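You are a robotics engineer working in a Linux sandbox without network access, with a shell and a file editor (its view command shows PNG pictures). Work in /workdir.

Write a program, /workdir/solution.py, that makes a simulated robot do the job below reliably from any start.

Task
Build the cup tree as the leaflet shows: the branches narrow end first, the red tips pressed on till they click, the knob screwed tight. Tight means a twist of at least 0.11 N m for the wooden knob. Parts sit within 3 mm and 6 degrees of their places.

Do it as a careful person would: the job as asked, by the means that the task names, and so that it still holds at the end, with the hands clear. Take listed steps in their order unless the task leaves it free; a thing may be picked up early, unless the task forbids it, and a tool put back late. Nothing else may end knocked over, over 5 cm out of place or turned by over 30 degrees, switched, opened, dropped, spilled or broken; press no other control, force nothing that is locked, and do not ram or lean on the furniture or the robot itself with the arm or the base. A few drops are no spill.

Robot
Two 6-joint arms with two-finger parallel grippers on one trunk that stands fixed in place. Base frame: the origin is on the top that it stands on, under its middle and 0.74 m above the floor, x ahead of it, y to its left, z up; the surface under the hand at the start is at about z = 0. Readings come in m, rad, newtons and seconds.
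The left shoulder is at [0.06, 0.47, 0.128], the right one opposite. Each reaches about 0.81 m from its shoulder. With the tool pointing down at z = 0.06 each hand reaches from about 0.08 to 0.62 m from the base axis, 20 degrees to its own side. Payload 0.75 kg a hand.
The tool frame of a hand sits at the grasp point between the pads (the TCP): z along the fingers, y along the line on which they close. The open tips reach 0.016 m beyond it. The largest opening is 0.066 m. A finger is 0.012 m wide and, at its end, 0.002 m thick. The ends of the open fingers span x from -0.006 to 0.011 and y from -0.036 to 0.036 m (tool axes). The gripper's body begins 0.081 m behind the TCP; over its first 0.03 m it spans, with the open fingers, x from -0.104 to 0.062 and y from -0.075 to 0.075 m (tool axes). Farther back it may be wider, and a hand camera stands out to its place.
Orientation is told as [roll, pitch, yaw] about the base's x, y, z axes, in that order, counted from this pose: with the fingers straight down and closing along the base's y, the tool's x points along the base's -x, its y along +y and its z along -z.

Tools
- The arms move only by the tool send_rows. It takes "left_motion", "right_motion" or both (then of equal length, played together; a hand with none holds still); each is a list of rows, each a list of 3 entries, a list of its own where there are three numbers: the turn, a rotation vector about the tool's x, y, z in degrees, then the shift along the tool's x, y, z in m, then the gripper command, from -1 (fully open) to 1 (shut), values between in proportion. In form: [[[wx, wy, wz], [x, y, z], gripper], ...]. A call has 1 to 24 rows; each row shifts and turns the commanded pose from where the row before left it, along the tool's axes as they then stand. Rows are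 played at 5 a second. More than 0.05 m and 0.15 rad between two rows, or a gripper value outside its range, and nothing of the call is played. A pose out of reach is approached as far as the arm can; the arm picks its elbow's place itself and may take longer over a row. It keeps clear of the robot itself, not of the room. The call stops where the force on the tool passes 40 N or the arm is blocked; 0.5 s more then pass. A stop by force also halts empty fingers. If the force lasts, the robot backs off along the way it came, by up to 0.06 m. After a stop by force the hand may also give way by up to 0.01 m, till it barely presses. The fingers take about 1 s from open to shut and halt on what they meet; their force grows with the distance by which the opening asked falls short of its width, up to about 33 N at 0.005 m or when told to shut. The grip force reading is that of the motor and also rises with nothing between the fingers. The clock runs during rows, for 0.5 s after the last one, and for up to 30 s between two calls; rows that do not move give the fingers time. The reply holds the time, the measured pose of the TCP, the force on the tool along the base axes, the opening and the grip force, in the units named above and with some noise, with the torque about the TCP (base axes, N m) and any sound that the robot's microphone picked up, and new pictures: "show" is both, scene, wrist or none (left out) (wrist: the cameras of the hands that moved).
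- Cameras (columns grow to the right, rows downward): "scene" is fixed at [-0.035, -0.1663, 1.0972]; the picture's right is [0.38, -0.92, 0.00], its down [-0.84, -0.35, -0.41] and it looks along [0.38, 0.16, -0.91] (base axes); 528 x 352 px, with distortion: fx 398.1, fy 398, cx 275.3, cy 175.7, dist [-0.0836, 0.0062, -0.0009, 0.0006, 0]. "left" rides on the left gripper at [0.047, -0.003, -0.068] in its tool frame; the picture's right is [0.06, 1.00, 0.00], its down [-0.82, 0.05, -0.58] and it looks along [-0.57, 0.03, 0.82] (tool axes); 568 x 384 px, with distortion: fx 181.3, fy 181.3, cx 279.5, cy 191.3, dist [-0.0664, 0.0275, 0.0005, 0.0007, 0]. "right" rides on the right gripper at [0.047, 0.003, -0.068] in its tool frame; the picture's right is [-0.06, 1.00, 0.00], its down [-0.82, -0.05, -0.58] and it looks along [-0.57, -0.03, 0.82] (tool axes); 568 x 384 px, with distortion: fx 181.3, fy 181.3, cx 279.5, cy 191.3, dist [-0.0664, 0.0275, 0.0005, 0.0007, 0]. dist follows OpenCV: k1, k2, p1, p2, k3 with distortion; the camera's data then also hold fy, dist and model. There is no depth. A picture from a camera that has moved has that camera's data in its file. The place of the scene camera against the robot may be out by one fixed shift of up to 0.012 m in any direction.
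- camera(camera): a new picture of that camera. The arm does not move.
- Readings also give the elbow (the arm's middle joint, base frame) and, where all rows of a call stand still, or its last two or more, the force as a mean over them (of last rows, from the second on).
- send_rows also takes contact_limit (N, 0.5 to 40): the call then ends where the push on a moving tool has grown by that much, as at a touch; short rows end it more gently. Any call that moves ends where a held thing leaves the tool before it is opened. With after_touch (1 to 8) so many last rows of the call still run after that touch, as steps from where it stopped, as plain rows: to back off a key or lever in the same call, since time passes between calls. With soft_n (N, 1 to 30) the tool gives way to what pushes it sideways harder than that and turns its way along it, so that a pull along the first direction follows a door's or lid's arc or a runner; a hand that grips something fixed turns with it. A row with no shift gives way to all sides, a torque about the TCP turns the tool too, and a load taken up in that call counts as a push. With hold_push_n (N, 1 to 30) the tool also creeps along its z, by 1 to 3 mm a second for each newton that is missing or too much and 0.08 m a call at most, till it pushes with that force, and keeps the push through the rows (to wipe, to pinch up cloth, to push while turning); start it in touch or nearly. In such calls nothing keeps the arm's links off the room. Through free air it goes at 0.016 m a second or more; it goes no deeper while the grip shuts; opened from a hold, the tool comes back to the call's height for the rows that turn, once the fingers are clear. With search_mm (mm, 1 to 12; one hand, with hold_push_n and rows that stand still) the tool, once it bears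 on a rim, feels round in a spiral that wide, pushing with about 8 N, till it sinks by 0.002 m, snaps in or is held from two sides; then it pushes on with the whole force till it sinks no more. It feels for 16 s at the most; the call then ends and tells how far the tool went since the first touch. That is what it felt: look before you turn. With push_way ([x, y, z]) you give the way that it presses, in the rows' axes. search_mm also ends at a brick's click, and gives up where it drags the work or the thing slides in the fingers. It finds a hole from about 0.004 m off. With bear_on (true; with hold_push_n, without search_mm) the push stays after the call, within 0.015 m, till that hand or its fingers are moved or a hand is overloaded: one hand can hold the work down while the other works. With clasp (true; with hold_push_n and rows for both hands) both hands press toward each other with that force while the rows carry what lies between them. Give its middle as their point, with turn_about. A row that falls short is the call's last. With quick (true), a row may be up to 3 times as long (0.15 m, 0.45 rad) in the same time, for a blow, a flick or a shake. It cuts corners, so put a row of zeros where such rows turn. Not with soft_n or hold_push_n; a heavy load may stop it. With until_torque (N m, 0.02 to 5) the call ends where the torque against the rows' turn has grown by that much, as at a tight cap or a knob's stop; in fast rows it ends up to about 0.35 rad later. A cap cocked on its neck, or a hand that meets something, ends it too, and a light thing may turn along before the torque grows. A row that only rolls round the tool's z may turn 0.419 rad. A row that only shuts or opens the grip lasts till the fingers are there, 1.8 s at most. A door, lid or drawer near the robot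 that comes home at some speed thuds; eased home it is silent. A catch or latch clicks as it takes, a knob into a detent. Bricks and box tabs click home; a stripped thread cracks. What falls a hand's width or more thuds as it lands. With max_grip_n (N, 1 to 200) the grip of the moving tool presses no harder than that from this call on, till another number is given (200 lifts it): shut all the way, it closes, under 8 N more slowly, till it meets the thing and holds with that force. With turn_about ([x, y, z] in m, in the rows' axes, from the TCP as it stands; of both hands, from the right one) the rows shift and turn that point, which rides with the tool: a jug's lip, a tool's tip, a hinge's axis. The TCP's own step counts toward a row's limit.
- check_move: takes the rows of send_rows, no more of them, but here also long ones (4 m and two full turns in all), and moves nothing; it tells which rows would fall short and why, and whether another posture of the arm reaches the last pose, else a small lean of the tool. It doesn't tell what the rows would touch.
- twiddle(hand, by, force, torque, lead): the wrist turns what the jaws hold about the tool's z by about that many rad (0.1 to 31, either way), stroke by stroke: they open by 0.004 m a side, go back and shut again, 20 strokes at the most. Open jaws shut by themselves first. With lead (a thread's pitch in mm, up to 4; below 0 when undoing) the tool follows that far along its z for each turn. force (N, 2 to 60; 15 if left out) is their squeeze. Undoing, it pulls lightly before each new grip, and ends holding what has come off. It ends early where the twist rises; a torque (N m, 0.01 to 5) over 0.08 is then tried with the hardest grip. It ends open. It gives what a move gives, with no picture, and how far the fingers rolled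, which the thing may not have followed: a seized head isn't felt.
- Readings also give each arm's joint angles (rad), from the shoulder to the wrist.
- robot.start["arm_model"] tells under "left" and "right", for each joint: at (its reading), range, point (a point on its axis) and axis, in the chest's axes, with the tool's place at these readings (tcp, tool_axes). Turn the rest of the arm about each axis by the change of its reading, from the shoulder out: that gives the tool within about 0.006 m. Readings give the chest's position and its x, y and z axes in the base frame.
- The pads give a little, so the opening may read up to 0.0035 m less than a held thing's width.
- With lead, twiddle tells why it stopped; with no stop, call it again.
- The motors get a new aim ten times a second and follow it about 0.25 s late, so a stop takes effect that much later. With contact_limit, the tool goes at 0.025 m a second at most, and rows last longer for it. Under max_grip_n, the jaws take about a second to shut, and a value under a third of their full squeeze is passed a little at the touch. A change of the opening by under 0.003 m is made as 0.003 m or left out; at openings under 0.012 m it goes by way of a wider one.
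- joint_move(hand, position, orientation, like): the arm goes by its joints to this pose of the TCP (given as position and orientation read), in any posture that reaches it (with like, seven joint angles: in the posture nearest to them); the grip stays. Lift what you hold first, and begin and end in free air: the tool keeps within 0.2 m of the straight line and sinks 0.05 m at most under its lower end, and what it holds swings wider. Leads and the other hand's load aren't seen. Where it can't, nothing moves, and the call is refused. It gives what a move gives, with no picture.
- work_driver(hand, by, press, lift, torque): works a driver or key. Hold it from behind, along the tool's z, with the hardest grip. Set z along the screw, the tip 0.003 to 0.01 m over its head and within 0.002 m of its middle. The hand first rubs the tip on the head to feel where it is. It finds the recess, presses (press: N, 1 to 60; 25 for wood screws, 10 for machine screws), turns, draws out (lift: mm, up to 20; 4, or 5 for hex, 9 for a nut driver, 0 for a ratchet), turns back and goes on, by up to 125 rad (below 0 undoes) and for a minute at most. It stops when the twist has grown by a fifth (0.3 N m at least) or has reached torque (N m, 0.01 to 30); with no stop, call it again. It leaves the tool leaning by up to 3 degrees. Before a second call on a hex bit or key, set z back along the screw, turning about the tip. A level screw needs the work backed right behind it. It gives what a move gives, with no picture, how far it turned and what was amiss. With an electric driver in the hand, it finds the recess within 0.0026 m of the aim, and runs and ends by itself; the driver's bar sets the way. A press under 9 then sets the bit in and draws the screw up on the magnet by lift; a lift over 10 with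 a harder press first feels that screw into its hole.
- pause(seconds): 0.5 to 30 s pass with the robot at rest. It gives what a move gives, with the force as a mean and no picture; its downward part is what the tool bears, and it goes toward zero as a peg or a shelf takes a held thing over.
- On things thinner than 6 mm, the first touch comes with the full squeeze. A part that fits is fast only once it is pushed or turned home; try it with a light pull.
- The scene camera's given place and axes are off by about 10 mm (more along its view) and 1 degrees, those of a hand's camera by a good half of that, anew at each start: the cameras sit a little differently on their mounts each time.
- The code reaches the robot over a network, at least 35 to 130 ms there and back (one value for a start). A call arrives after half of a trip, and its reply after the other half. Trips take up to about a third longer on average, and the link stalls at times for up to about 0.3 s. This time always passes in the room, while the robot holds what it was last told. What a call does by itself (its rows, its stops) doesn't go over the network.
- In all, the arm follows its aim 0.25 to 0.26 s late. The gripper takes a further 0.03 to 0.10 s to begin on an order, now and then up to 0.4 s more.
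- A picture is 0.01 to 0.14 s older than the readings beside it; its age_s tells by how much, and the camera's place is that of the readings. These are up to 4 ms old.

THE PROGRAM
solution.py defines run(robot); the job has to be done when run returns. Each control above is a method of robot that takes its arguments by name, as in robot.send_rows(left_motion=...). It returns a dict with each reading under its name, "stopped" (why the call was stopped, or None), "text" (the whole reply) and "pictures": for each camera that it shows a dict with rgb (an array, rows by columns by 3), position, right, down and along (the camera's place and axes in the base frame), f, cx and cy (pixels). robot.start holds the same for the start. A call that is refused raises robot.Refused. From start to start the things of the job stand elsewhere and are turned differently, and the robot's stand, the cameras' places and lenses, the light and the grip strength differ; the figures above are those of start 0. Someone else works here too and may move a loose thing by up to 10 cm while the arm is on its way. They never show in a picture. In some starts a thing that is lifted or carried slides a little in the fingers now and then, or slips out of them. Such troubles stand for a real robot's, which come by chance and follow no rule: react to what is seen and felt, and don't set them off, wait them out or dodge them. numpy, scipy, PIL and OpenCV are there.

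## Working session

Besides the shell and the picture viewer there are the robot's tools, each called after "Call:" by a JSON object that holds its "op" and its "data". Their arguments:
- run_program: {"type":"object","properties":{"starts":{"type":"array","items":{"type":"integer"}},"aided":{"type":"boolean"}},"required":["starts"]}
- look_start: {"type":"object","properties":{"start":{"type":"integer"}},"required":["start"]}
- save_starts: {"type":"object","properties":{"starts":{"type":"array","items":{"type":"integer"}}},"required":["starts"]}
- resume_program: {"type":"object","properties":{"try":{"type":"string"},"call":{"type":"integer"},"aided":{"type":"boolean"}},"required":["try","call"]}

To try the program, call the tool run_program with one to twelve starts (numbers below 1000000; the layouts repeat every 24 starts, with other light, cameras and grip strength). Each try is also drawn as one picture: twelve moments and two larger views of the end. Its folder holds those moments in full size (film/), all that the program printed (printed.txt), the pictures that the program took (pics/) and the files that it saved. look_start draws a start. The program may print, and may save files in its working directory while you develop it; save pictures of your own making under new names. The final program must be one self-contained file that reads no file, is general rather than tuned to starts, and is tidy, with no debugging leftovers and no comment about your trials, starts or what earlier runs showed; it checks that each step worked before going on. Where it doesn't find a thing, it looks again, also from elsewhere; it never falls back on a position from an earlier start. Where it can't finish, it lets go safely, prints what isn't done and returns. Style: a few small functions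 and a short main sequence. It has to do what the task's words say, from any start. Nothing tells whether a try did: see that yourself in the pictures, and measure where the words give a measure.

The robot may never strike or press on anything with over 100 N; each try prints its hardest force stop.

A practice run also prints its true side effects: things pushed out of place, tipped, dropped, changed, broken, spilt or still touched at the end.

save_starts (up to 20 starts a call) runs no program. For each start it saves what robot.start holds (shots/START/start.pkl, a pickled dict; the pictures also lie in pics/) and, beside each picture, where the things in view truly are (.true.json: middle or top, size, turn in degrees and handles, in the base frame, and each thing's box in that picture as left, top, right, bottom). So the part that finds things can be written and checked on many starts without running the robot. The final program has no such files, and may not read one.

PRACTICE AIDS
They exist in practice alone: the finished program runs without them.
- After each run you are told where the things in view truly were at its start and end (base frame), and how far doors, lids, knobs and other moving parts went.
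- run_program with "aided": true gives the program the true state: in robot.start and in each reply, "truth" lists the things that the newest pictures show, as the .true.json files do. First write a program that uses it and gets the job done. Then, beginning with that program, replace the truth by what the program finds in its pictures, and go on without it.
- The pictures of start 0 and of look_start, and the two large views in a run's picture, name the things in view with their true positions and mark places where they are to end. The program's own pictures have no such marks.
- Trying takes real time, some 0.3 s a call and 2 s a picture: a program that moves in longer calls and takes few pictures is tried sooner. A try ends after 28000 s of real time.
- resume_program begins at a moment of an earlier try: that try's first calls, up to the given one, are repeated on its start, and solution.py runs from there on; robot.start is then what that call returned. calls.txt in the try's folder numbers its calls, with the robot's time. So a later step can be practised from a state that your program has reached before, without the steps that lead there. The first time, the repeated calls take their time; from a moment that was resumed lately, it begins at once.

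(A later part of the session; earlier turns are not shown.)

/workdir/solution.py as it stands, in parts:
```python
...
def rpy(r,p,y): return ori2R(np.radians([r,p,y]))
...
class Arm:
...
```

Call:
{"op": "run_program", "data": {"starts": [0], "aided": true}}

```text
start 0: the program ran to its end; ended at 22 s after 29 calls; force stops 0; side effects: none; picture: runs/004_start0/film.png
truly, at the start (base frame, m): cup tree stand middle [0.225, 0.172, 0.106], turned 104.0 degrees; steel branch middle [0.273, 0.353, 0.051], turned -75.0 degrees; steel branch middle [0.317, 0.364, 0.051], turned -75.0 degrees; steel branch middle [0.362, 0.376, 0.051], turned -75.0 degrees; steel branch middle [0.406, 0.387, 0.051], turned -75.0 degrees; red tip cap middle [0.368, 0.09, 0.01], turned -108.0 degrees; red tip cap middle [0.308, 0.031, 0.01], turned 145.0 degrees; red tip cap middle [0.056, 0.196, 0.01], turned -175.0 degrees; red tip cap middle [0.048, 0.132, 0.01], turned -134.0 degrees; wooden knob middle [0.386, 0.262, 0.018], turned 137.0 degrees; wooden branch holder middle [0.34, 0.37, 0.012], turned 15.0 degrees; white rack base middle [0.275, -0.5, 0.02], turned -90.0 degrees; leaflet middle [0.584, 0.253, 0.133], turned -90.0 degrees; leaflet middle [0.579, -0.5, 0.133], turned -90.0 degrees; long bright tube middle [0.272, -0.23, 0.022], turned -90.0 degrees; teal locking strip middle [0.382, -0.265, 0.007], turned 0.0 degrees
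truly, at the end (base frame, m): cup tree stand middle [0.225, 0.172, 0.106], turned 104.0 degrees; steel branch middle [0.273, 0.353, 0.051], turned -75.0 degrees; steel branch middle [0.317, 0.364, 0.051], turned -75.0 degrees; steel branch middle [0.362, 0.376, 0.051], turned -75.0 degrees; steel branch middle [0.406, 0.387, 0.051], turned -75.0 degrees; red tip cap middle [0.368, 0.09, 0.01], turned -108.0 degrees; red tip cap middle [0.308, 0.031, 0.01], turned 145.0 degrees; red tip cap middle [0.056, 0.196, 0.01], turned -175.0 degrees; red tip cap middle [0.048, 0.132, 0.01], turned -134.0 degrees; wooden knob middle [0.386, 0.262, 0.018], turned 137.0 degrees; wooden branch holder middle [0.34, 0.37, 0.012], turned 15.0 degrees; leaflet middle [0.584, 0.253, 0.133], turned -90.0 degrees; white rack base middle [0.275, -0.5, 0.02], turned -90.0 degrees; leaflet middle [0.579, -0.5, 0.133], turned -90.0 degrees; long bright tube middle [0.272, -0.23, 0.022], turned -90.0 degrees; teal locking strip middle [0.382, -0.265, 0.007], turned 0.0 degrees
: [0.016, 0.028]}, {'name': 'teal locking strip', 'centre': [0.382, -0.265, 0.007], 'size': [0.02, 0.144, 0.014], 'yaw': 0.0, 'tilt': 0, 'foot_top_z': [0.0, 0.014]}]
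go [0.33 0.34 0.3 ] err mm [ 1.  -0.7 -1. ] deg [ 0.5  0.6 -0. ] F [5.8, -4.1, 5.8] t 1.4
time: 1.4
left_position: [0.331, 0.3393, 0.299]
left_orientation: [0.009, -0.426, -0.004]
left_force: [5.8, -4.1, 5.8]
left_wrist_torque: [0.06, 0.17, 0.03]
left_grip_width: 0.0659
left_gripper_force: 0.0
left_joint angles: [0.611, -0.41, 0.0, 1.799, -0.248, 1.405, 0.606]
left_elbow: [0.007, 0.5072, 0.427]
right_position: [0.3009, -0.4698, 0.325]
right_orientation: [-0.002, 0.012, 0.004]
right_force: [-1.0, -0.7, 0.1]
right_wrist_torque: [0.12, -0.06, 0.05]
right_grip_width: 0.0659
right_gripper_force: 0.2
right_joint angles: [0.002, -0.333, 0.0, 1.587, -0.003, 1.901, -0.003]
right_elbow: [0.018, -0.47, 0.4308]
left joints allow a turn about the tool's z of: [3.665, -2.443]
chest position: [0.0, -0.0001, 0.1281]
chest axes: [[1.0, 0.0, 0.0], [0.0, 1.0, 0.0], [0.0, 0.0, 1.0]]
taken dict_keys(['stopped', 'text', 'taken', 'truth', 'pictures'])
go [0.42 0.36 0.27] err mm [-3.4  1.4 -1.2] deg [0.4 0.4 0.2] F [-6.5, 2.1, -3.8] t 2.6
go [0.42 0.25 0.27] err mm [-1.7  1.  -2.6] deg [ 0.4  0.2 -0.2] F [-5.8, 6.5, -4.6] t 3.9
go [0.42 0.14 0.27] err mm [-2.6 -0.1 -2.9] deg [ 0.6  0.2 -0.3] F [-6.7, 8.8, -5.5] t 5.1
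go [0.4  0.14 0.27] err mm [  1.   -4.2 -10.4] deg [ 1.4  0.8 -0.1] F [8.1, -11.8, 5.0] t 5.9
go [0.26  0.172 0.27 ] err mm [ 4.4 -4.5 -5.1] deg [ 1.  -0.4 -0.2] F [6.5, -8.0, 3.6] t 7.3
go [0.26  0.172 0.27 ] err mm [-0.2 -0.1 -0.8] deg [ 0.5 -0.5  0.3] F [-6.9, 7.0, -4.9] t 8.6
go [0.225 0.172 0.25 ] err mm [ 1.8 -2.2 -4.2] deg [1.  0.1 0.5] F [5.4, -9.3, 4.3] t 10.9
go [0.225 0.26  0.25 ] err mm [ 0.8 -3.7 -1.7] deg [ 0.6 -0.3  0.2] F [3.8, -6.0, 3.4] t 12.3
go [0.225 0.26  0.17 ] err mm [ 2.8  0.6 -0.2] deg [ 0.9 -0.3  0.2] F [5.6, -4.9, 1.9] t 13.6
go [0.225 0.26  0.25 ] err mm [-1.4  1.8 -2. ] deg [ 0.  -0.3  0.2] F [-3.0, 4.4, -3.5] t 14.8
go [0.3  0.36 0.2 ] err mm [-0.1 -0.2  2. ] deg [-0.1 -0.4 -0.3] F [-0.9, 0.0, 2.2] t 17.9
go [0.3  0.36 0.13] err mm [ 1.2 -0.2  4.2] deg [-0.1 -0.5 -0. ] F [0.1, -0.4, 3.8] t 18.8
go [0.36  0.262 0.13 ] err mm [-2.1  2.4 -1.3] deg [ 0.1 -0.  -0.2] F [-6.3, 3.5, -1.2] t 20.1
go [0.38  0.262 0.06 ] err mm [ 1.6 -0.7  4.2] deg [-0.1 -0.4  0.1] F [0.5, -1.6, 3.2] t 21.1
go [0.38  0.262 0.13 ] err mm [-0.6  1.2 -9.2] deg [ 0.8  1.  -0. ] F [1.5, -1.1, -5.5] t 22.1
```

```bash
cd /workdir; ls -R runs/004_start0 | head -70; head -c 1500 runs/004_start0/printed.txt; cat runs/004_start0/calls.txt | cut -c1-200 | head
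```

```text
runs/004_start0:
calls.txt
film
film.png
pics
printed.txt
shots.pkl
solution.py

runs/004_start0/film:
00_0s.png
01_0s.png
02_5s.png
03_5s.png
04_11s.png
05_11s.png
06_18s.png
07_18s.png
08_22s.png
09_22s.png
10_22s.png
11_22s.png

runs/004_start0/pics:
000_left.json
000_left.png
000_right.json
000_right.png
000_scene.json
000_scene.png
002_left.json
002_left.png
004_left.json
004_left.png
006_left.json
006_left.png
009_left.json
009_left.png
012_left.json
012_left.png
014_left.json
014_left.png
017_left.json
017_left.png
019_left.json
019_left.png
021_left.json
021_left.png
026_left.json
026_left.png
028_left.json
028_left.png
030_left.json
030_left.png
032_scene.json
032_scene.png
/workdir/runs/004_start0 3.13.15 (main, Aug  5 2026, 12:25:43) [GCC 15.3.0] ['.link', 'solution.py', 'printed.txt', 'pics'] ['Refused', 'start']
[{'name': 'cup tree stand', 'centre': [0.225, 0.172, 0.106], 'size': [0.13, 0.13, 0.211], 'yaw': 104.0, 'tilt': 0, 'foot_top_z': [0.0, 0.211]}, {'name': 'steel branch', 'centre': [0.273, 0.353, 0.051], 'size': [0.013, 0.013, 0.09], 'yaw': -75.0, 'tilt': 0, 'foot_top_z': [0.006, 0.096]}, {'name': 'steel branch', 'centre': [0.317, 0.364, 0.051], 'size': [0.013, 0.013, 0.09], 'yaw': -75.0, 'tilt': 0, 'foot_top_z': [0.006, 0.096]}, {'name': 'steel branch', 'centre': [0.362, 0.376, 0.051], 'size': [0.013, 0.013, 0.09], 'yaw': -75.0, 'tilt': 0, 'foot_top_z': [0.006, 0.096]}, {'name': 'steel branch', 'centre': [0.406, 0.387, 0.051], 'size': [0.013, 0.013, 0.09], 'yaw': -75.0, 'tilt': 0, 'foot_top_z': [0.006, 0.096]}, {'name': 'red tip cap', 'centre': [0.368, 0.09, 0.01], 'size': [0.018, 0.018, 0.019], 'yaw': -108.0, 'tilt': 0, 'foot_top_z': [0.0, 0.019]}, {'name': 'red tip cap', 'centre': [0.308, 0.031, 0.01], 'size': [0.018, 0.018, 0.019], 'yaw':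 145.0, 'tilt': 0, 'foot_top_z': [0.0, 0.019]}, {'name': 'red tip cap', 'centre': [0.056, 0.196, 0.01], 'size': [0.018, 0.018, 0.019], 'yaw': -175.0, 'tilt': 0, 'foot_top_z': [0.0, 0.019]}, {'name': 'red tip cap', 'centre': [0.048, 0.132, 0.01], 'size': [0.018, 0.018, 0.019], 'yaw': -134.0, 'tilt': 0, 'foot_top_z': [0.0, 0.019]}, {'name': 'wooden knob', 'centre': [0.386, 0.262, 0.018], 'size': [0.01 1.4 s send_rows
2 1.4 s camera
3 2.6 s send_rows
4 2.7 s camera
5 3.9 s send_rows
6 3.9 s camera
7 5.1 s send_rows
8 5.2 s camera
9 5.9 s send_rows
10 7.3 s send_rows
```

```bash
cd /workdir; cat > mont.py <<'EOF'
import sys,cv2,numpy as np
def mont(ims,out,cols=2,scale=1.0):
    ims=[cv2.resize(m,None,fx=scale,fy=scale,interpolation=cv2.INTER_CUBIC) if scale!=1 else m for m in ims]
    h=max(m.shape[0] for m in ims);w=max(m.shape[1] for m in ims)
    rows=-(-len(ims)//cols);M=np.zeros((rows*h,cols*w,3),np.uint8)
    for i,m in enumerate(ims): M[i//cols*h:i//cols*h+m.shape[0],i%cols*w:i%cols*w+m.shape[1]]=m
    cv2.imwrite(out,M)
if __name__=='__main__':
    d=sys.argv[1];cols=int(sys.argv[2]);sc=float(sys.argv[3])
    import glob
    mont([cv2.imread(glob.glob(f'{d}/pics/{int(n):03d}_*.png')[0]) for n in sys.argv[4:]],'v/a.png',cols,sc)
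EOF
python3 mont.py runs/004_start0 2 1.5 2 4 6 9
```

```text
(no output)
```

View /workdir/v/a.png

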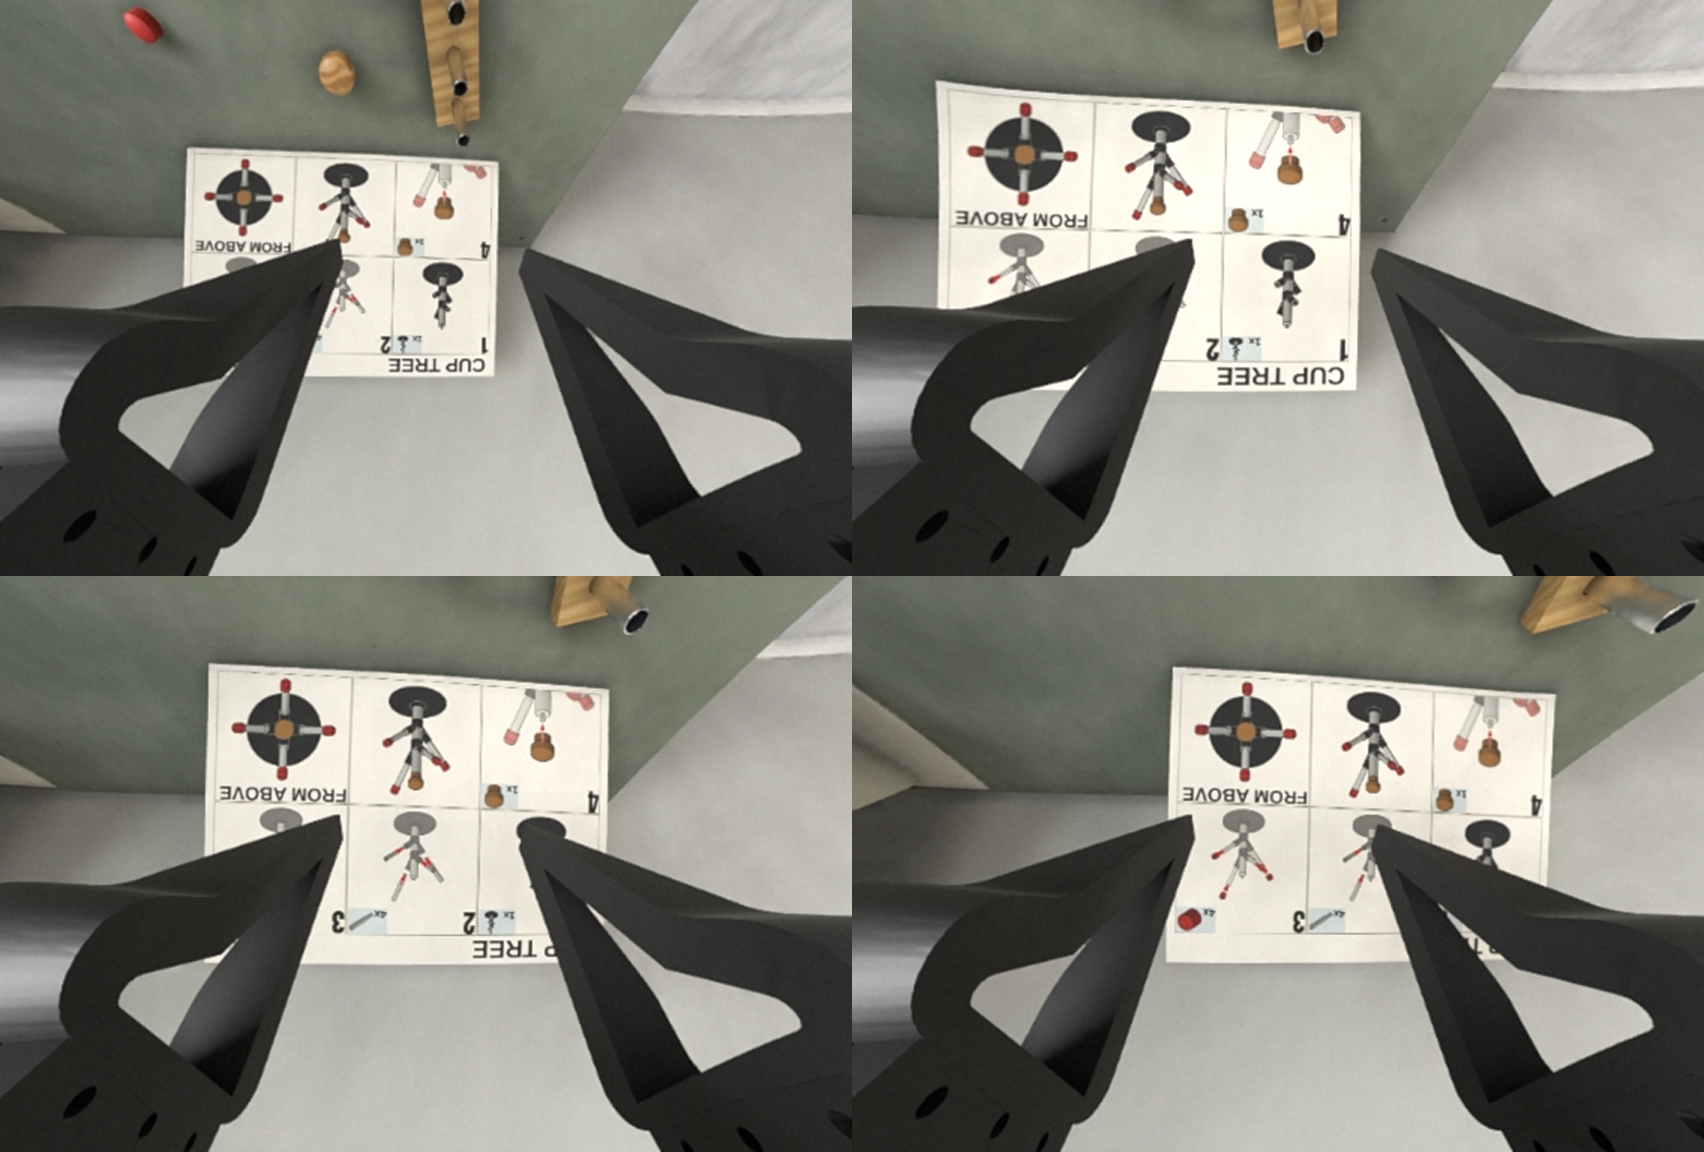

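```bash
cd /workdir; python3 mont.py runs/004_start0 3 1 12 14 17 19 21 26 28 30 32
```

```text
(no output)
```

View /workdir/v/a.png

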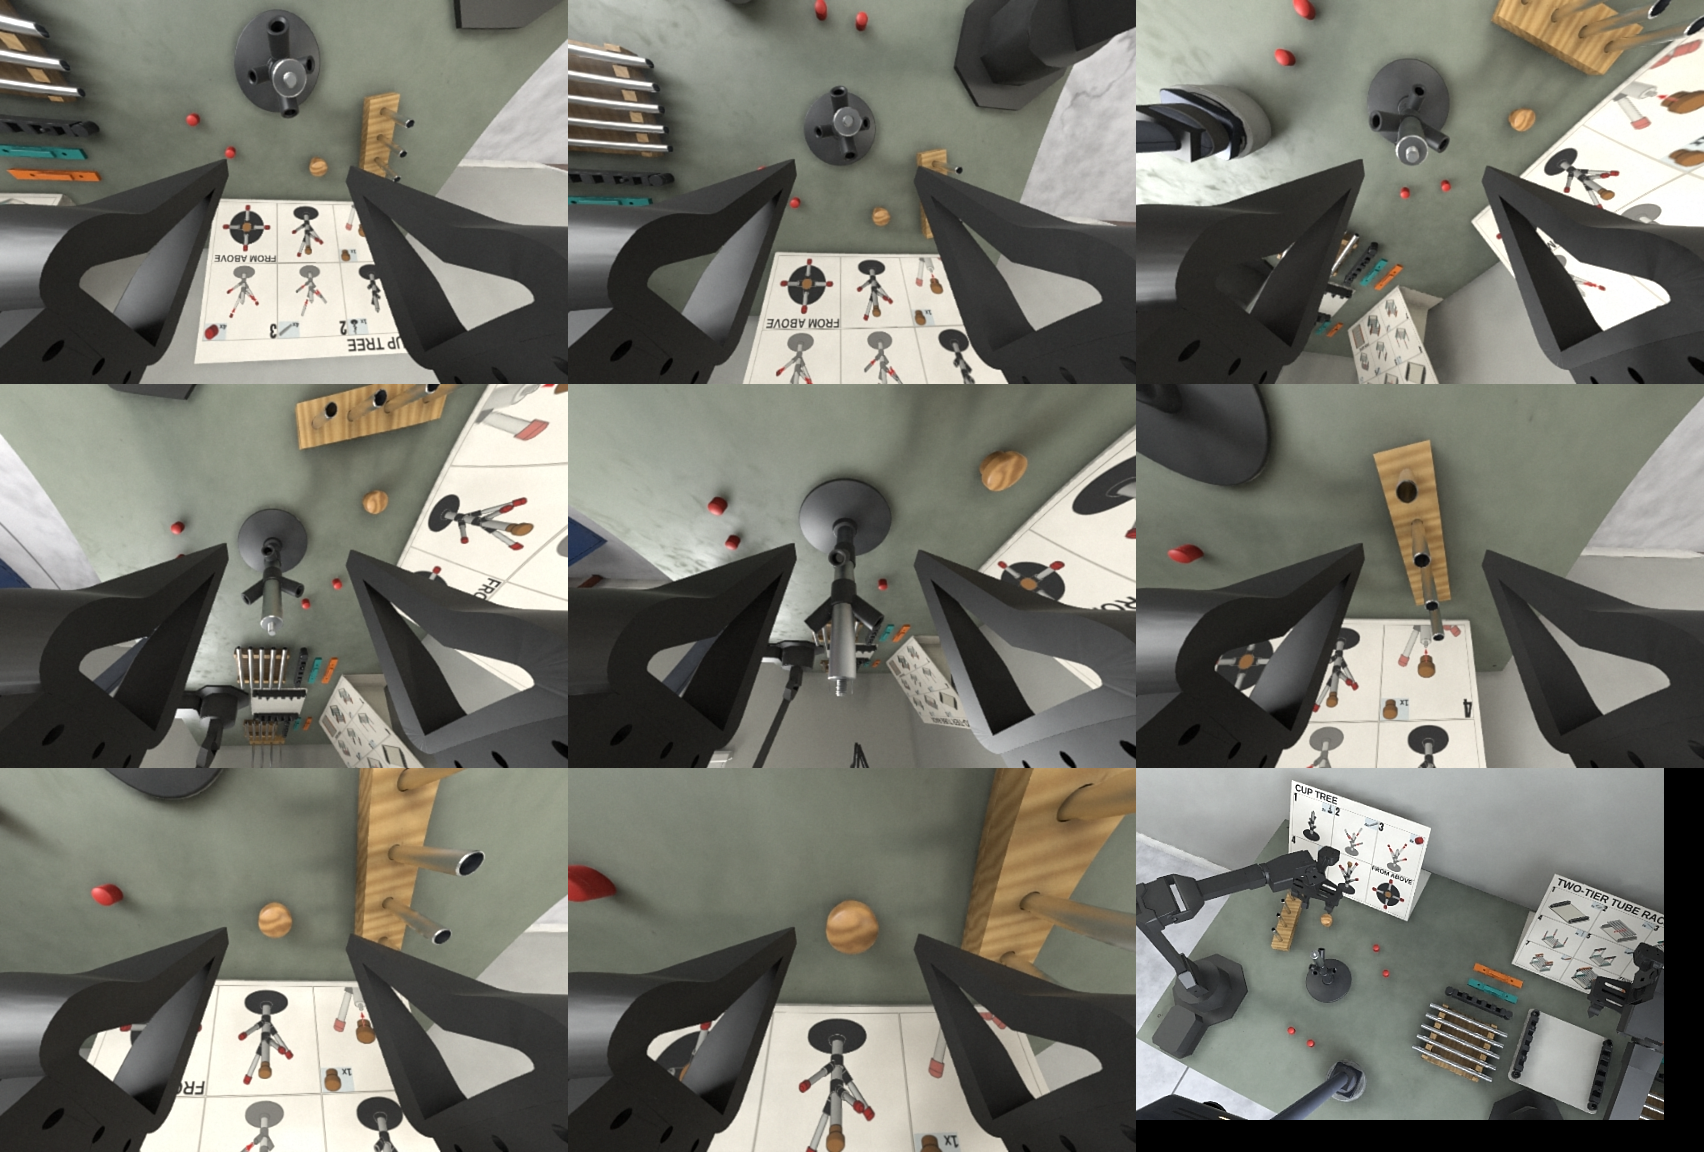

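```bash
cd /workdir; python3 -c "
import cv2
from mont import mont
d='runs/004_start0/pics/'
def c(n,x,y,w=130,h=230): return cv2.imread(d+f'{n:03d}_left.png')[y:y+h,x:x+w]
mont([c(21,212,85),c(19,208,100),c(12,215,0),c(26,230,50)],'v/a.png',4,3.3)
"
```

```text
(no output)
```

View /workdir/v/a.png

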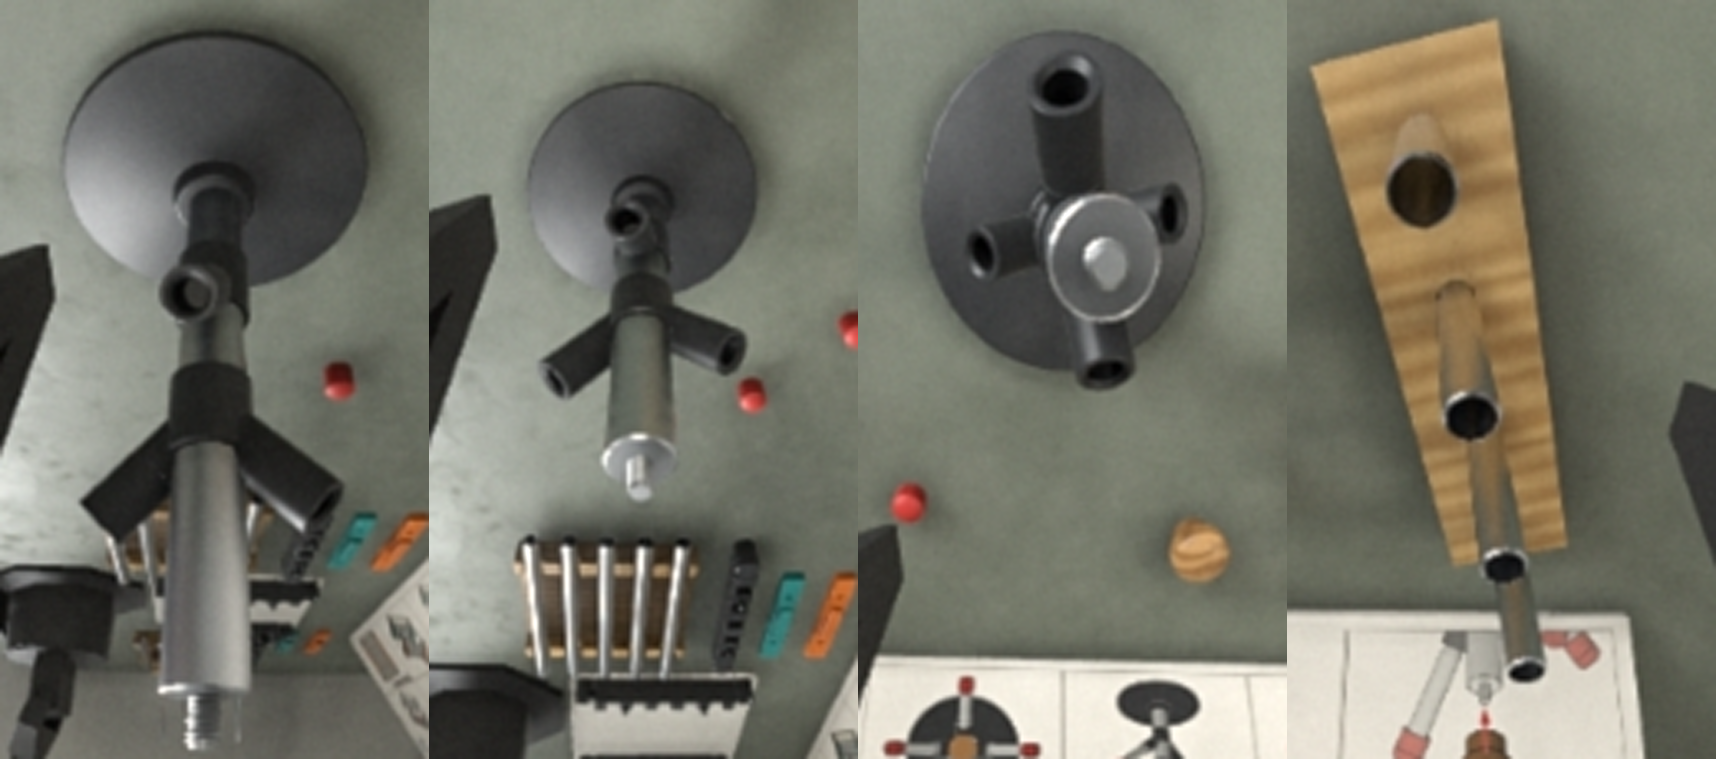

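```bash
cd /workdir; python3 -c "
import pickle,json,numpy as np,collections
S=collections.Counter()
for i in range(40):
    t=json.load(open(f'shots/{i}/pics/000_scene.true.json'))['things']
    for x in t:
        if any(k in x['name'] for k in ['cup','branch','knob','cap']): S[(x['name'],tuple(x['size']),x['tilt'],tuple(x['foot_top_z']))]+=1
    s=pickle.load(open(f'shots/{i}/start.pkl','rb'))
    if i>=20:
        print(i,[(x['centre'][:2],x['yaw']) for x in t if x['name'] in('cup tree stand','wooden branch holder','wooden knob')],[x['centre'][:2] for x in t if 'cap' in x['name']], s['chest position'], s['pictures']['left']['f'],s['pictures']['left']['cx'],s['pictures']['scene']['f'], s['right_position'])
for k,v in S.items(): print(k,v)
"
cat explore_lib.txt > solution.py; cat >> solution.py <<'EOF'
def run(robot):
    L=Arm(robot,'left'); log=[]
    def go(p,R,**k):
        r=L.go(p,R,**k); log.append((L.p.copy(),L.R.copy(),{a:b for a,b in r.items() if a not in('pictures','truth')}))
    p=np.array([0.26,0.2,0.30]);R=rpy(0,0,0)
    go(p,R)
    for i in range(3): go(p,R)
    for ax in range(3):
        for s in [1]*8+[-1]*12:
            p[ax]+=s*0.001; go(p,R)
    rng=np.random.default_rng(0)
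    for k in range(25):
        p=np.array([0.28,0.2,0.33])+rng.uniform(-1,1,3)*[0.1,0.13,0.04]; R=rpy(*(rng.uniform(-1,1,3)*[30,30,70]))
        go(p,R,hold=1)
        for j in range(3):
            p=p+rng.normal(0,0.006,3); R=R@Rot.from_rotvec(rng.normal(0,0.02,3)).as_matrix(); go(p,R)
    pickle.dump((robot.start['arm_model'],log),open('log.pkl','wb'))
EOF
```

```text
20 [([0.298, 0.125], 11.0), ([0.549, -0.115], -30.0), ([0.266, 0.267], -14.0)] [[0.164, 0.108], [0.244, -0.041], [0.314, -0.117], [0.317, -0.003]] [-0.0001, 0.0002, 0.1278] 181.3 279.5 455.5 [0.2878, -0.0232, 0.2591]
21 [([0.277, 0.152], 56.0), ([0.359, -0.029], 13.0), ([0.21, 0.304], -6.0)] [[0.482, 0.142], [0.232, -0.104], [0.39, 0.028], [0.42, -0.1]] [0.0001, -0.0001, 0.1278] 181.3 279.5 455.5 [0.2876, -0.0231, 0.2571]
22 [([0.331, 0.221], -4.0), ([0.333, 0.084], -150.0), ([0.268, 0.398], 14.0)] [[0.176, 0.013], [0.216, 0.182], [0.463, 0.257], [0.408, 0.041]] [0.0002, 0.0, 0.1279] 181.3 279.5 455.5 [0.3008, -0.4696, 0.3251]
23 [([0.163, 0.059], -13.0), ([0.344, -0.035], 31.0)] [[0.496, 0.077], [0.191, 0.231], [0.306, -0.141], [0.405, 0.046]] [0.0001, 0.0002, 0.128] 181.3 279.5 455.5 [0.3008, -0.47, 0.3252]
24 [([0.225, 0.172], 104.0), ([0.386, 0.262], 137.0), ([0.34, 0.37], 15.0)] [[0.368, 0.09], [0.308, 0.031], [0.056, 0.196], [0.048, 0.132]] [0.0, -0.0, 0.1279] 181.3 279.5 416.5 [0.3009, -0.4694, 0.3249]
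25 [([0.164, 0.134], 180.0), ([0.396, -0.104], 3.0), ([0.366, 0.302], 34.0)] [[0.33, -0.01], [0.257, 0.07], [0.436, 0.173], [0.231, -0.072]] [0.0, -0.0001, 0.1279] 181.3 279.5 455.5 [0.3005, -0.4701, 0.3252]
26 [([0.335, 0.124], -5.0), ([0.408, -0.009], -123.0), ([0.412, 0.354], 14.0)] [[0.203, 0.226], [0.332, -0.039], [0.235, 0.164], [0.146, 0.078]] [-0.0, -0.0, 0.128] 181.3 279.5 389.7 [0.3007, -0.4695, 0.3254]
27 [([0.257, 0.101], 111.0), ([0.338, -0.152], 10.0), ([0.293, 0.322], -9.0)] [[0.21, -0.062], [0.332, 0.235], [0.387, -0.054], [0.387, 0.002]] [0.0002, 0.0, 0.1279] 181.3 279.5 455.5 [0.3008, -0.4695, 0.3248]
28 [([0.287, 0.107], 111.0), ([0.421, 0.07], -167.0), ([0.276, 0.267], 0.0)] [[0.099, 0.096], [0.422, 0.153], [0.198, -0.028], [0.331, -0.065]] [-0.0, -0.0001, 0.128] 181.3 279.5 455.5 [0.3008, -0.4704, 0.325]
29 [([0.191, 0.123], 175.0), ([0.498, -0.004], 32.0), ([0.226, 0.325], 5.0)] [[0.337, 0.015], [0.164, 0.241], [0.302, 0.262], [0.377, 0.189]] [0.0001, 0.0001, 0.1281] 181.3 279.5 455.5 [0.3008, -0.4701, 0.3255]
30 [([0.289, 0.037], -94.0), ([0.476, -0.025], 41.0), ([0.336, 0.288], -1.0)] [[0.347, 0.182], [0.299, -0.104], [0.398, 0.184], [0.428, 0.08]] [0.0001, 0.0002, 0.128] 181.3 279.5 419.9 [0.3008, -0.4704, 0.3254]
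31 [([0.373, 0.173], -99.0), ([0.494, 0.047], 138.0), ([0.373, 0.299], -3.0)] [[0.155, 0.06], [0.231, 0.202], [0.469, -0.039], [0.371, 0.039]] [0.0, 0.0, 0.128] 181.3 279.5 455.5 [0.3007, -0.4696, 0.325]
32 [([0.217, 0.146], 65.0), ([0.35, 0.12], 83.0), ([0.237, 0.32], 8.0)] [[0.382, -0.12], [0.354, -0.024], [0.492, 0.144], [0.377, 0.049]] [0.0, -0.0001, 0.1279] 181.3 279.5 423.6 [0.3009, -0.4703, 0.325]
33 [([0.274, 0.156], 0.0), ([0.357, 0.019], 114.0), ([0.318, 0.293], 11.0)] [[0.392, -0.1], [0.458, 0.087], [0.13, -0.094], [0.406, 0.082]] [0.0001, -0.0, 0.128] 181.3 279.5 384.5 [0.301, -0.4703, 0.325]
34 [([0.337, 0.134], -33.0), ([0.342, -0.074], 142.0), ([0.225, 0.293], -7.0)] [[0.247, -0.047], [0.213, -0.125], [0.193, 0.02], [0.288, -0.066]] [0.0, -0.0002, 0.1282] 181.3 279.5 455.5 [0.3009, -0.47, 0.3254]
35 [([0.187, 0.118], -23.0), ([0.447, -0.192], -68.0), ([0.315, 0.321], 9.0)] [[0.244, -0.131], [0.244, -0.058], [0.353, 0.192], [0.254, -0.011]] [-0.0001, 0.0001, 0.1281] 181.3 279.5 455.5 [0.3008, -0.4698, 0.3245]
36 [([0.141, 0.156], -180.0), ([0.468, 0.025], -122.0), ([0.364, 0.339], 1.0)] [[0.37, 0.063], [0.446, 0.113], [0.524, 0.269], [0.305, 0.274]] [0.0001, 0.0002, 0.1279] 181.3 279.5 455.5 [0.3007, -0.4699, 0.3251]
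37 [([0.222, -0.021], 159.0), ([0.396, 0.144], -72.0), ([0.207, 0.193], -5.0)] [[0.224, 0.098], [0.398, -0.147], [0.449, 0.007], [0.381, 0.046]] [0.0, -0.0001, 0.1279] 181.3 279.5 422.1 [0.3315, -0.1208, 0.2572]
38 [([0.367, 0.032], -83.0), ([0.418, 0.165], -123.0), ([0.341, 0.25], -2.0)] [[0.264, 0.071], [0.211, 0.078], [0.124, -0.069], [0.374, -0.097]] [0.0001, -0.0, 0.128] 181.3 279.5 389.2 [0.3493, -0.0546, 0.2562]
39 [([0.237, 0.073], 56.0), ([0.39, -0.123], 171.0), ([0.296, 0.304], -17.0)] [[0.075, -0.008], [0.341, -0.083], [0.155, -0.127], [0.361, 0.0]] [-0.0, 0.0001, 0.1281] 181.3 279.5 455.5 [0.2856, -0.0427, 0.2568]
('cup tree stand', (0.13, 0.13, 0.211), 0, (0.0, 0.211)) 40
('steel branch', (0.013, 0.013, 0.09), 0, (0.006, 0.096)) 160
('red tip cap', (0.018, 0.018, 0.019), 0, (0.0, 0.019)) 160
('wooden knob', (0.034, 0.034, 0.035), 0, (0.0, 0.035)) 40
('wooden branch holder', (0.182, 0.048, 0.024), 0, (0.0, 0.024)) 38
```

Call:
{"op": "run_program", "data": {"starts": [0]}}

```text
start 0: the program ran to its end; ended at 165 s after 164 calls; force stops 0; side effects: none; picture: runs/005_start0/film.png
truly, at the start (base frame, m): cup tree stand middle [0.225, 0.172, 0.106], turned 104.0 degrees; steel branch middle [0.273, 0.353, 0.051], turned -75.0 degrees; steel branch middle [0.317, 0.364, 0.051], turned -75.0 degrees; steel branch middle [0.362, 0.376, 0.051], turned -75.0 degrees; steel branch middle [0.406, 0.387, 0.051], turned -75.0 degrees; red tip cap middle [0.368, 0.09, 0.01], turned -108.0 degrees; red tip cap middle [0.308, 0.031, 0.01], turned 145.0 degrees; red tip cap middle [0.056, 0.196, 0.01], turned -175.0 degrees; red tip cap middle [0.048, 0.132, 0.01], turned -134.0 degrees; wooden knob middle [0.386, 0.262, 0.018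], turned 137.0 degrees; wooden branch holder middle [0.34, 0.37, 0.012], turned 15.0 degrees; white rack base middle [0.275, -0.5, 0.02], turned -90.0 degrees; leaflet middle [0.584, 0.253, 0.133], turned -90.0 degrees; leaflet middle [0.579, -0.5, 0.133], turned -90.0 degrees; long bright tube middle [0.272, -0.23, 0.022], turned -90.0 degrees; teal locking strip middle [0.382, -0.265, 0.007], turned 0.0 degrees
truly, at the end (base frame, m): cup tree stand middle [0.225, 0.172, 0.106], turned 104.0 degrees; steel branch middle [0.273, 0.353, 0.051], turned -75.0 degrees; steel branch middle [0.317, 0.364, 0.051], turned -75.0 degrees; steel branch middle [0.362, 0.376, 0.051], turned -75.0 degrees; steel branch middle [0.406, 0.387, 0.051], turned -75.0 degrees; red tip cap middle [0.368, 0.09, 0.01], turned -108.0 degrees; red tip cap middle [0.308, 0.031, 0.01], turned 145.0 degrees; red tip cap middle [0.056, 0.196, 0.01], turned -175.0 degrees; red tip cap middle [0.048, 0.132, 0.01], turned -134.0 degrees; wooden knob middle [0.386, 0.262, 0.018], turned 137.0 degrees; wooden branch holder middle [0.34, 0.37, 0.012], turned 15.0 degrees; white rack base middle [0.275, -0.5, 0.02], turned -90.0 degrees; leaflet middle [0.584, 0.253, 0.133], turned -90.0 degrees; leaflet middle [0.579, -0.5, 0.133], turned -90.0 degrees; long bright tube middle [0.272, -0.23, 0.022], turned -90.0 degrees; teal locking strip middle [0.382, -0.265, 0.007], turned 0.0 degrees
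 [213.8 158.    4.2] deg [ 15.8  -7.2 -39.9] F [-3.1, -0.3, 1.4] t 140.7
go [0.33   0.2161 0.299 ] err mm [214.3 165.6 -12. ] deg [ 15.2  -6.  -40.6] F [18.4, -0.8, 7.9] t 141.5
go [0.3252 0.2153 0.2972] err mm [215.6 168.6 -11.8] deg [ 14.9  -6.  -40.9] F [16.8, -1.6, 7.4] t 142.2
go [0.324  0.2244 0.2982] err mm [218.1 168.3  -6.3] deg [ 15.3  -6.1 -40.5] F [-5.7, 0.7, -5.7] t 143.0
go [0.3048 0.2239 0.3172] err mm [217.2 177.   -1.8] deg [ 15.3  -7.2 -40.4] F [-15.8, 2.5, -11.3] t 144.8
go [0.3019 0.2245 0.313 ] err mm [224.2 178.6 -10.2] deg [ 14.9  -6.1 -40.8] F [19.6, -3.3, 11.1] t 145.5
go [0.31   0.2245 0.3082] err mm [218.5 175.4  -0.8] deg [ 15.3  -7.1 -40.7] F [-15.3, 3.8, -10.4] t 146.3
go [0.3169 0.2131 0.307 ] err mm [214.  173.8 -13.4] deg [ 15.4  -5.9 -40.9] F [19.6, -4.0, 10.5] t 147.1
go [0.3465 0.2396 0.3099] err mm [219.2 145.3   4.4] deg [ 15.4  -7.  -40.7] F [-12.5, 5.3, -5.7] t 149.1
go [0.3465 0.2423 0.3142] err mm [219.6 144.6   2.3] deg [ 15.2  -6.8 -40.6] F [-7.0, 2.7, -4.9] t 149.9
go [0.3432 0.2415 0.322 ] err mm [222.6 145.5  -2.9] deg [ 14.9 -10.2 -40.3] F [-3.6, 2.2, -0.5] t 150.7
go [0.3329 0.2406 0.3241] err mm [227.4 150.9  -9.9] deg [ 15.3  -9.4 -40.2] F [16.9, -7.6, 7.9] t 151.4
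go [0.2189 0.2728 0.3595] err mm [266.5 213.8 -12.2] deg [ 14.9  -8.9 -40. ] F [-0.2, -0.7, -5.0] t 153.4
go [0.2227 0.275  0.3575] err mm [262.4 210.2  -3.2] deg [ 15.2 -10.  -40.2] F [-13.8, -0.9, -10.3] t 154.1
go [0.2132 0.2772 0.3506] err mm [273.2 215.7  -9.2] deg [ 14.4  -9.2 -40.2] F [15.7, 0.5, 10.4] t 154.9
go [0.2209 0.2789 0.3555] err mm [265.6 210.8  -2.3] deg [ 14.9 -10.2 -40.4] F [-12.7, -0.2, -11.3] t 155.7
go [0.214  0.109  0.2998] err mm [181.4 269.  -55.9] deg [ 15.4  -9.2 -40. ] F [11.6, -5.5, 5.0] t 158.0
go [0.2065 0.11   0.2978] err mm [184.3 273.7 -54.3] deg [ 15.1  -9.2 -40.4] F [11.1, -4.4, 3.1] t 158.8
go [0.2014 0.1077 0.2987] err mm [184.9 277.4 -56.2] deg [ 15.3  -9.8 -40.1] F [9.9, -4.0, 1.9] t 159.6
go [0.2096 0.1109 0.3051] err mm [177.6 272.6 -50.8] deg [ 15.1 -10.  -40. ] F [-8.1, 3.5, -4.6] t 160.3
go [0.1967 0.154  0.3642] err mm [194.8 257.3 -45. ] deg [ 15.1  -9.8 -40.5] F [-5.2, 3.0, -5.5] t 162.3
go [0.1972 0.1499 0.3722] err mm [191.3 255.6 -47.9] deg [ 15.1  -9.1 -40.4] F [2.3, -0.3, -0.9] t 163.1
go [0.1966 0.145  0.367 ] err mm [191.4 258.7 -47.6] deg [ 15.4  -9.3 -40.2] F [10.9, -4.6, 6.7] t 163.8
go [0.1874 0.1417 0.3672] err mm [190.9 264.5 -49.3] deg [ 14.9  -9.4 -40.1] F [9.7, -4.9, 6.2] t 164.6
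```

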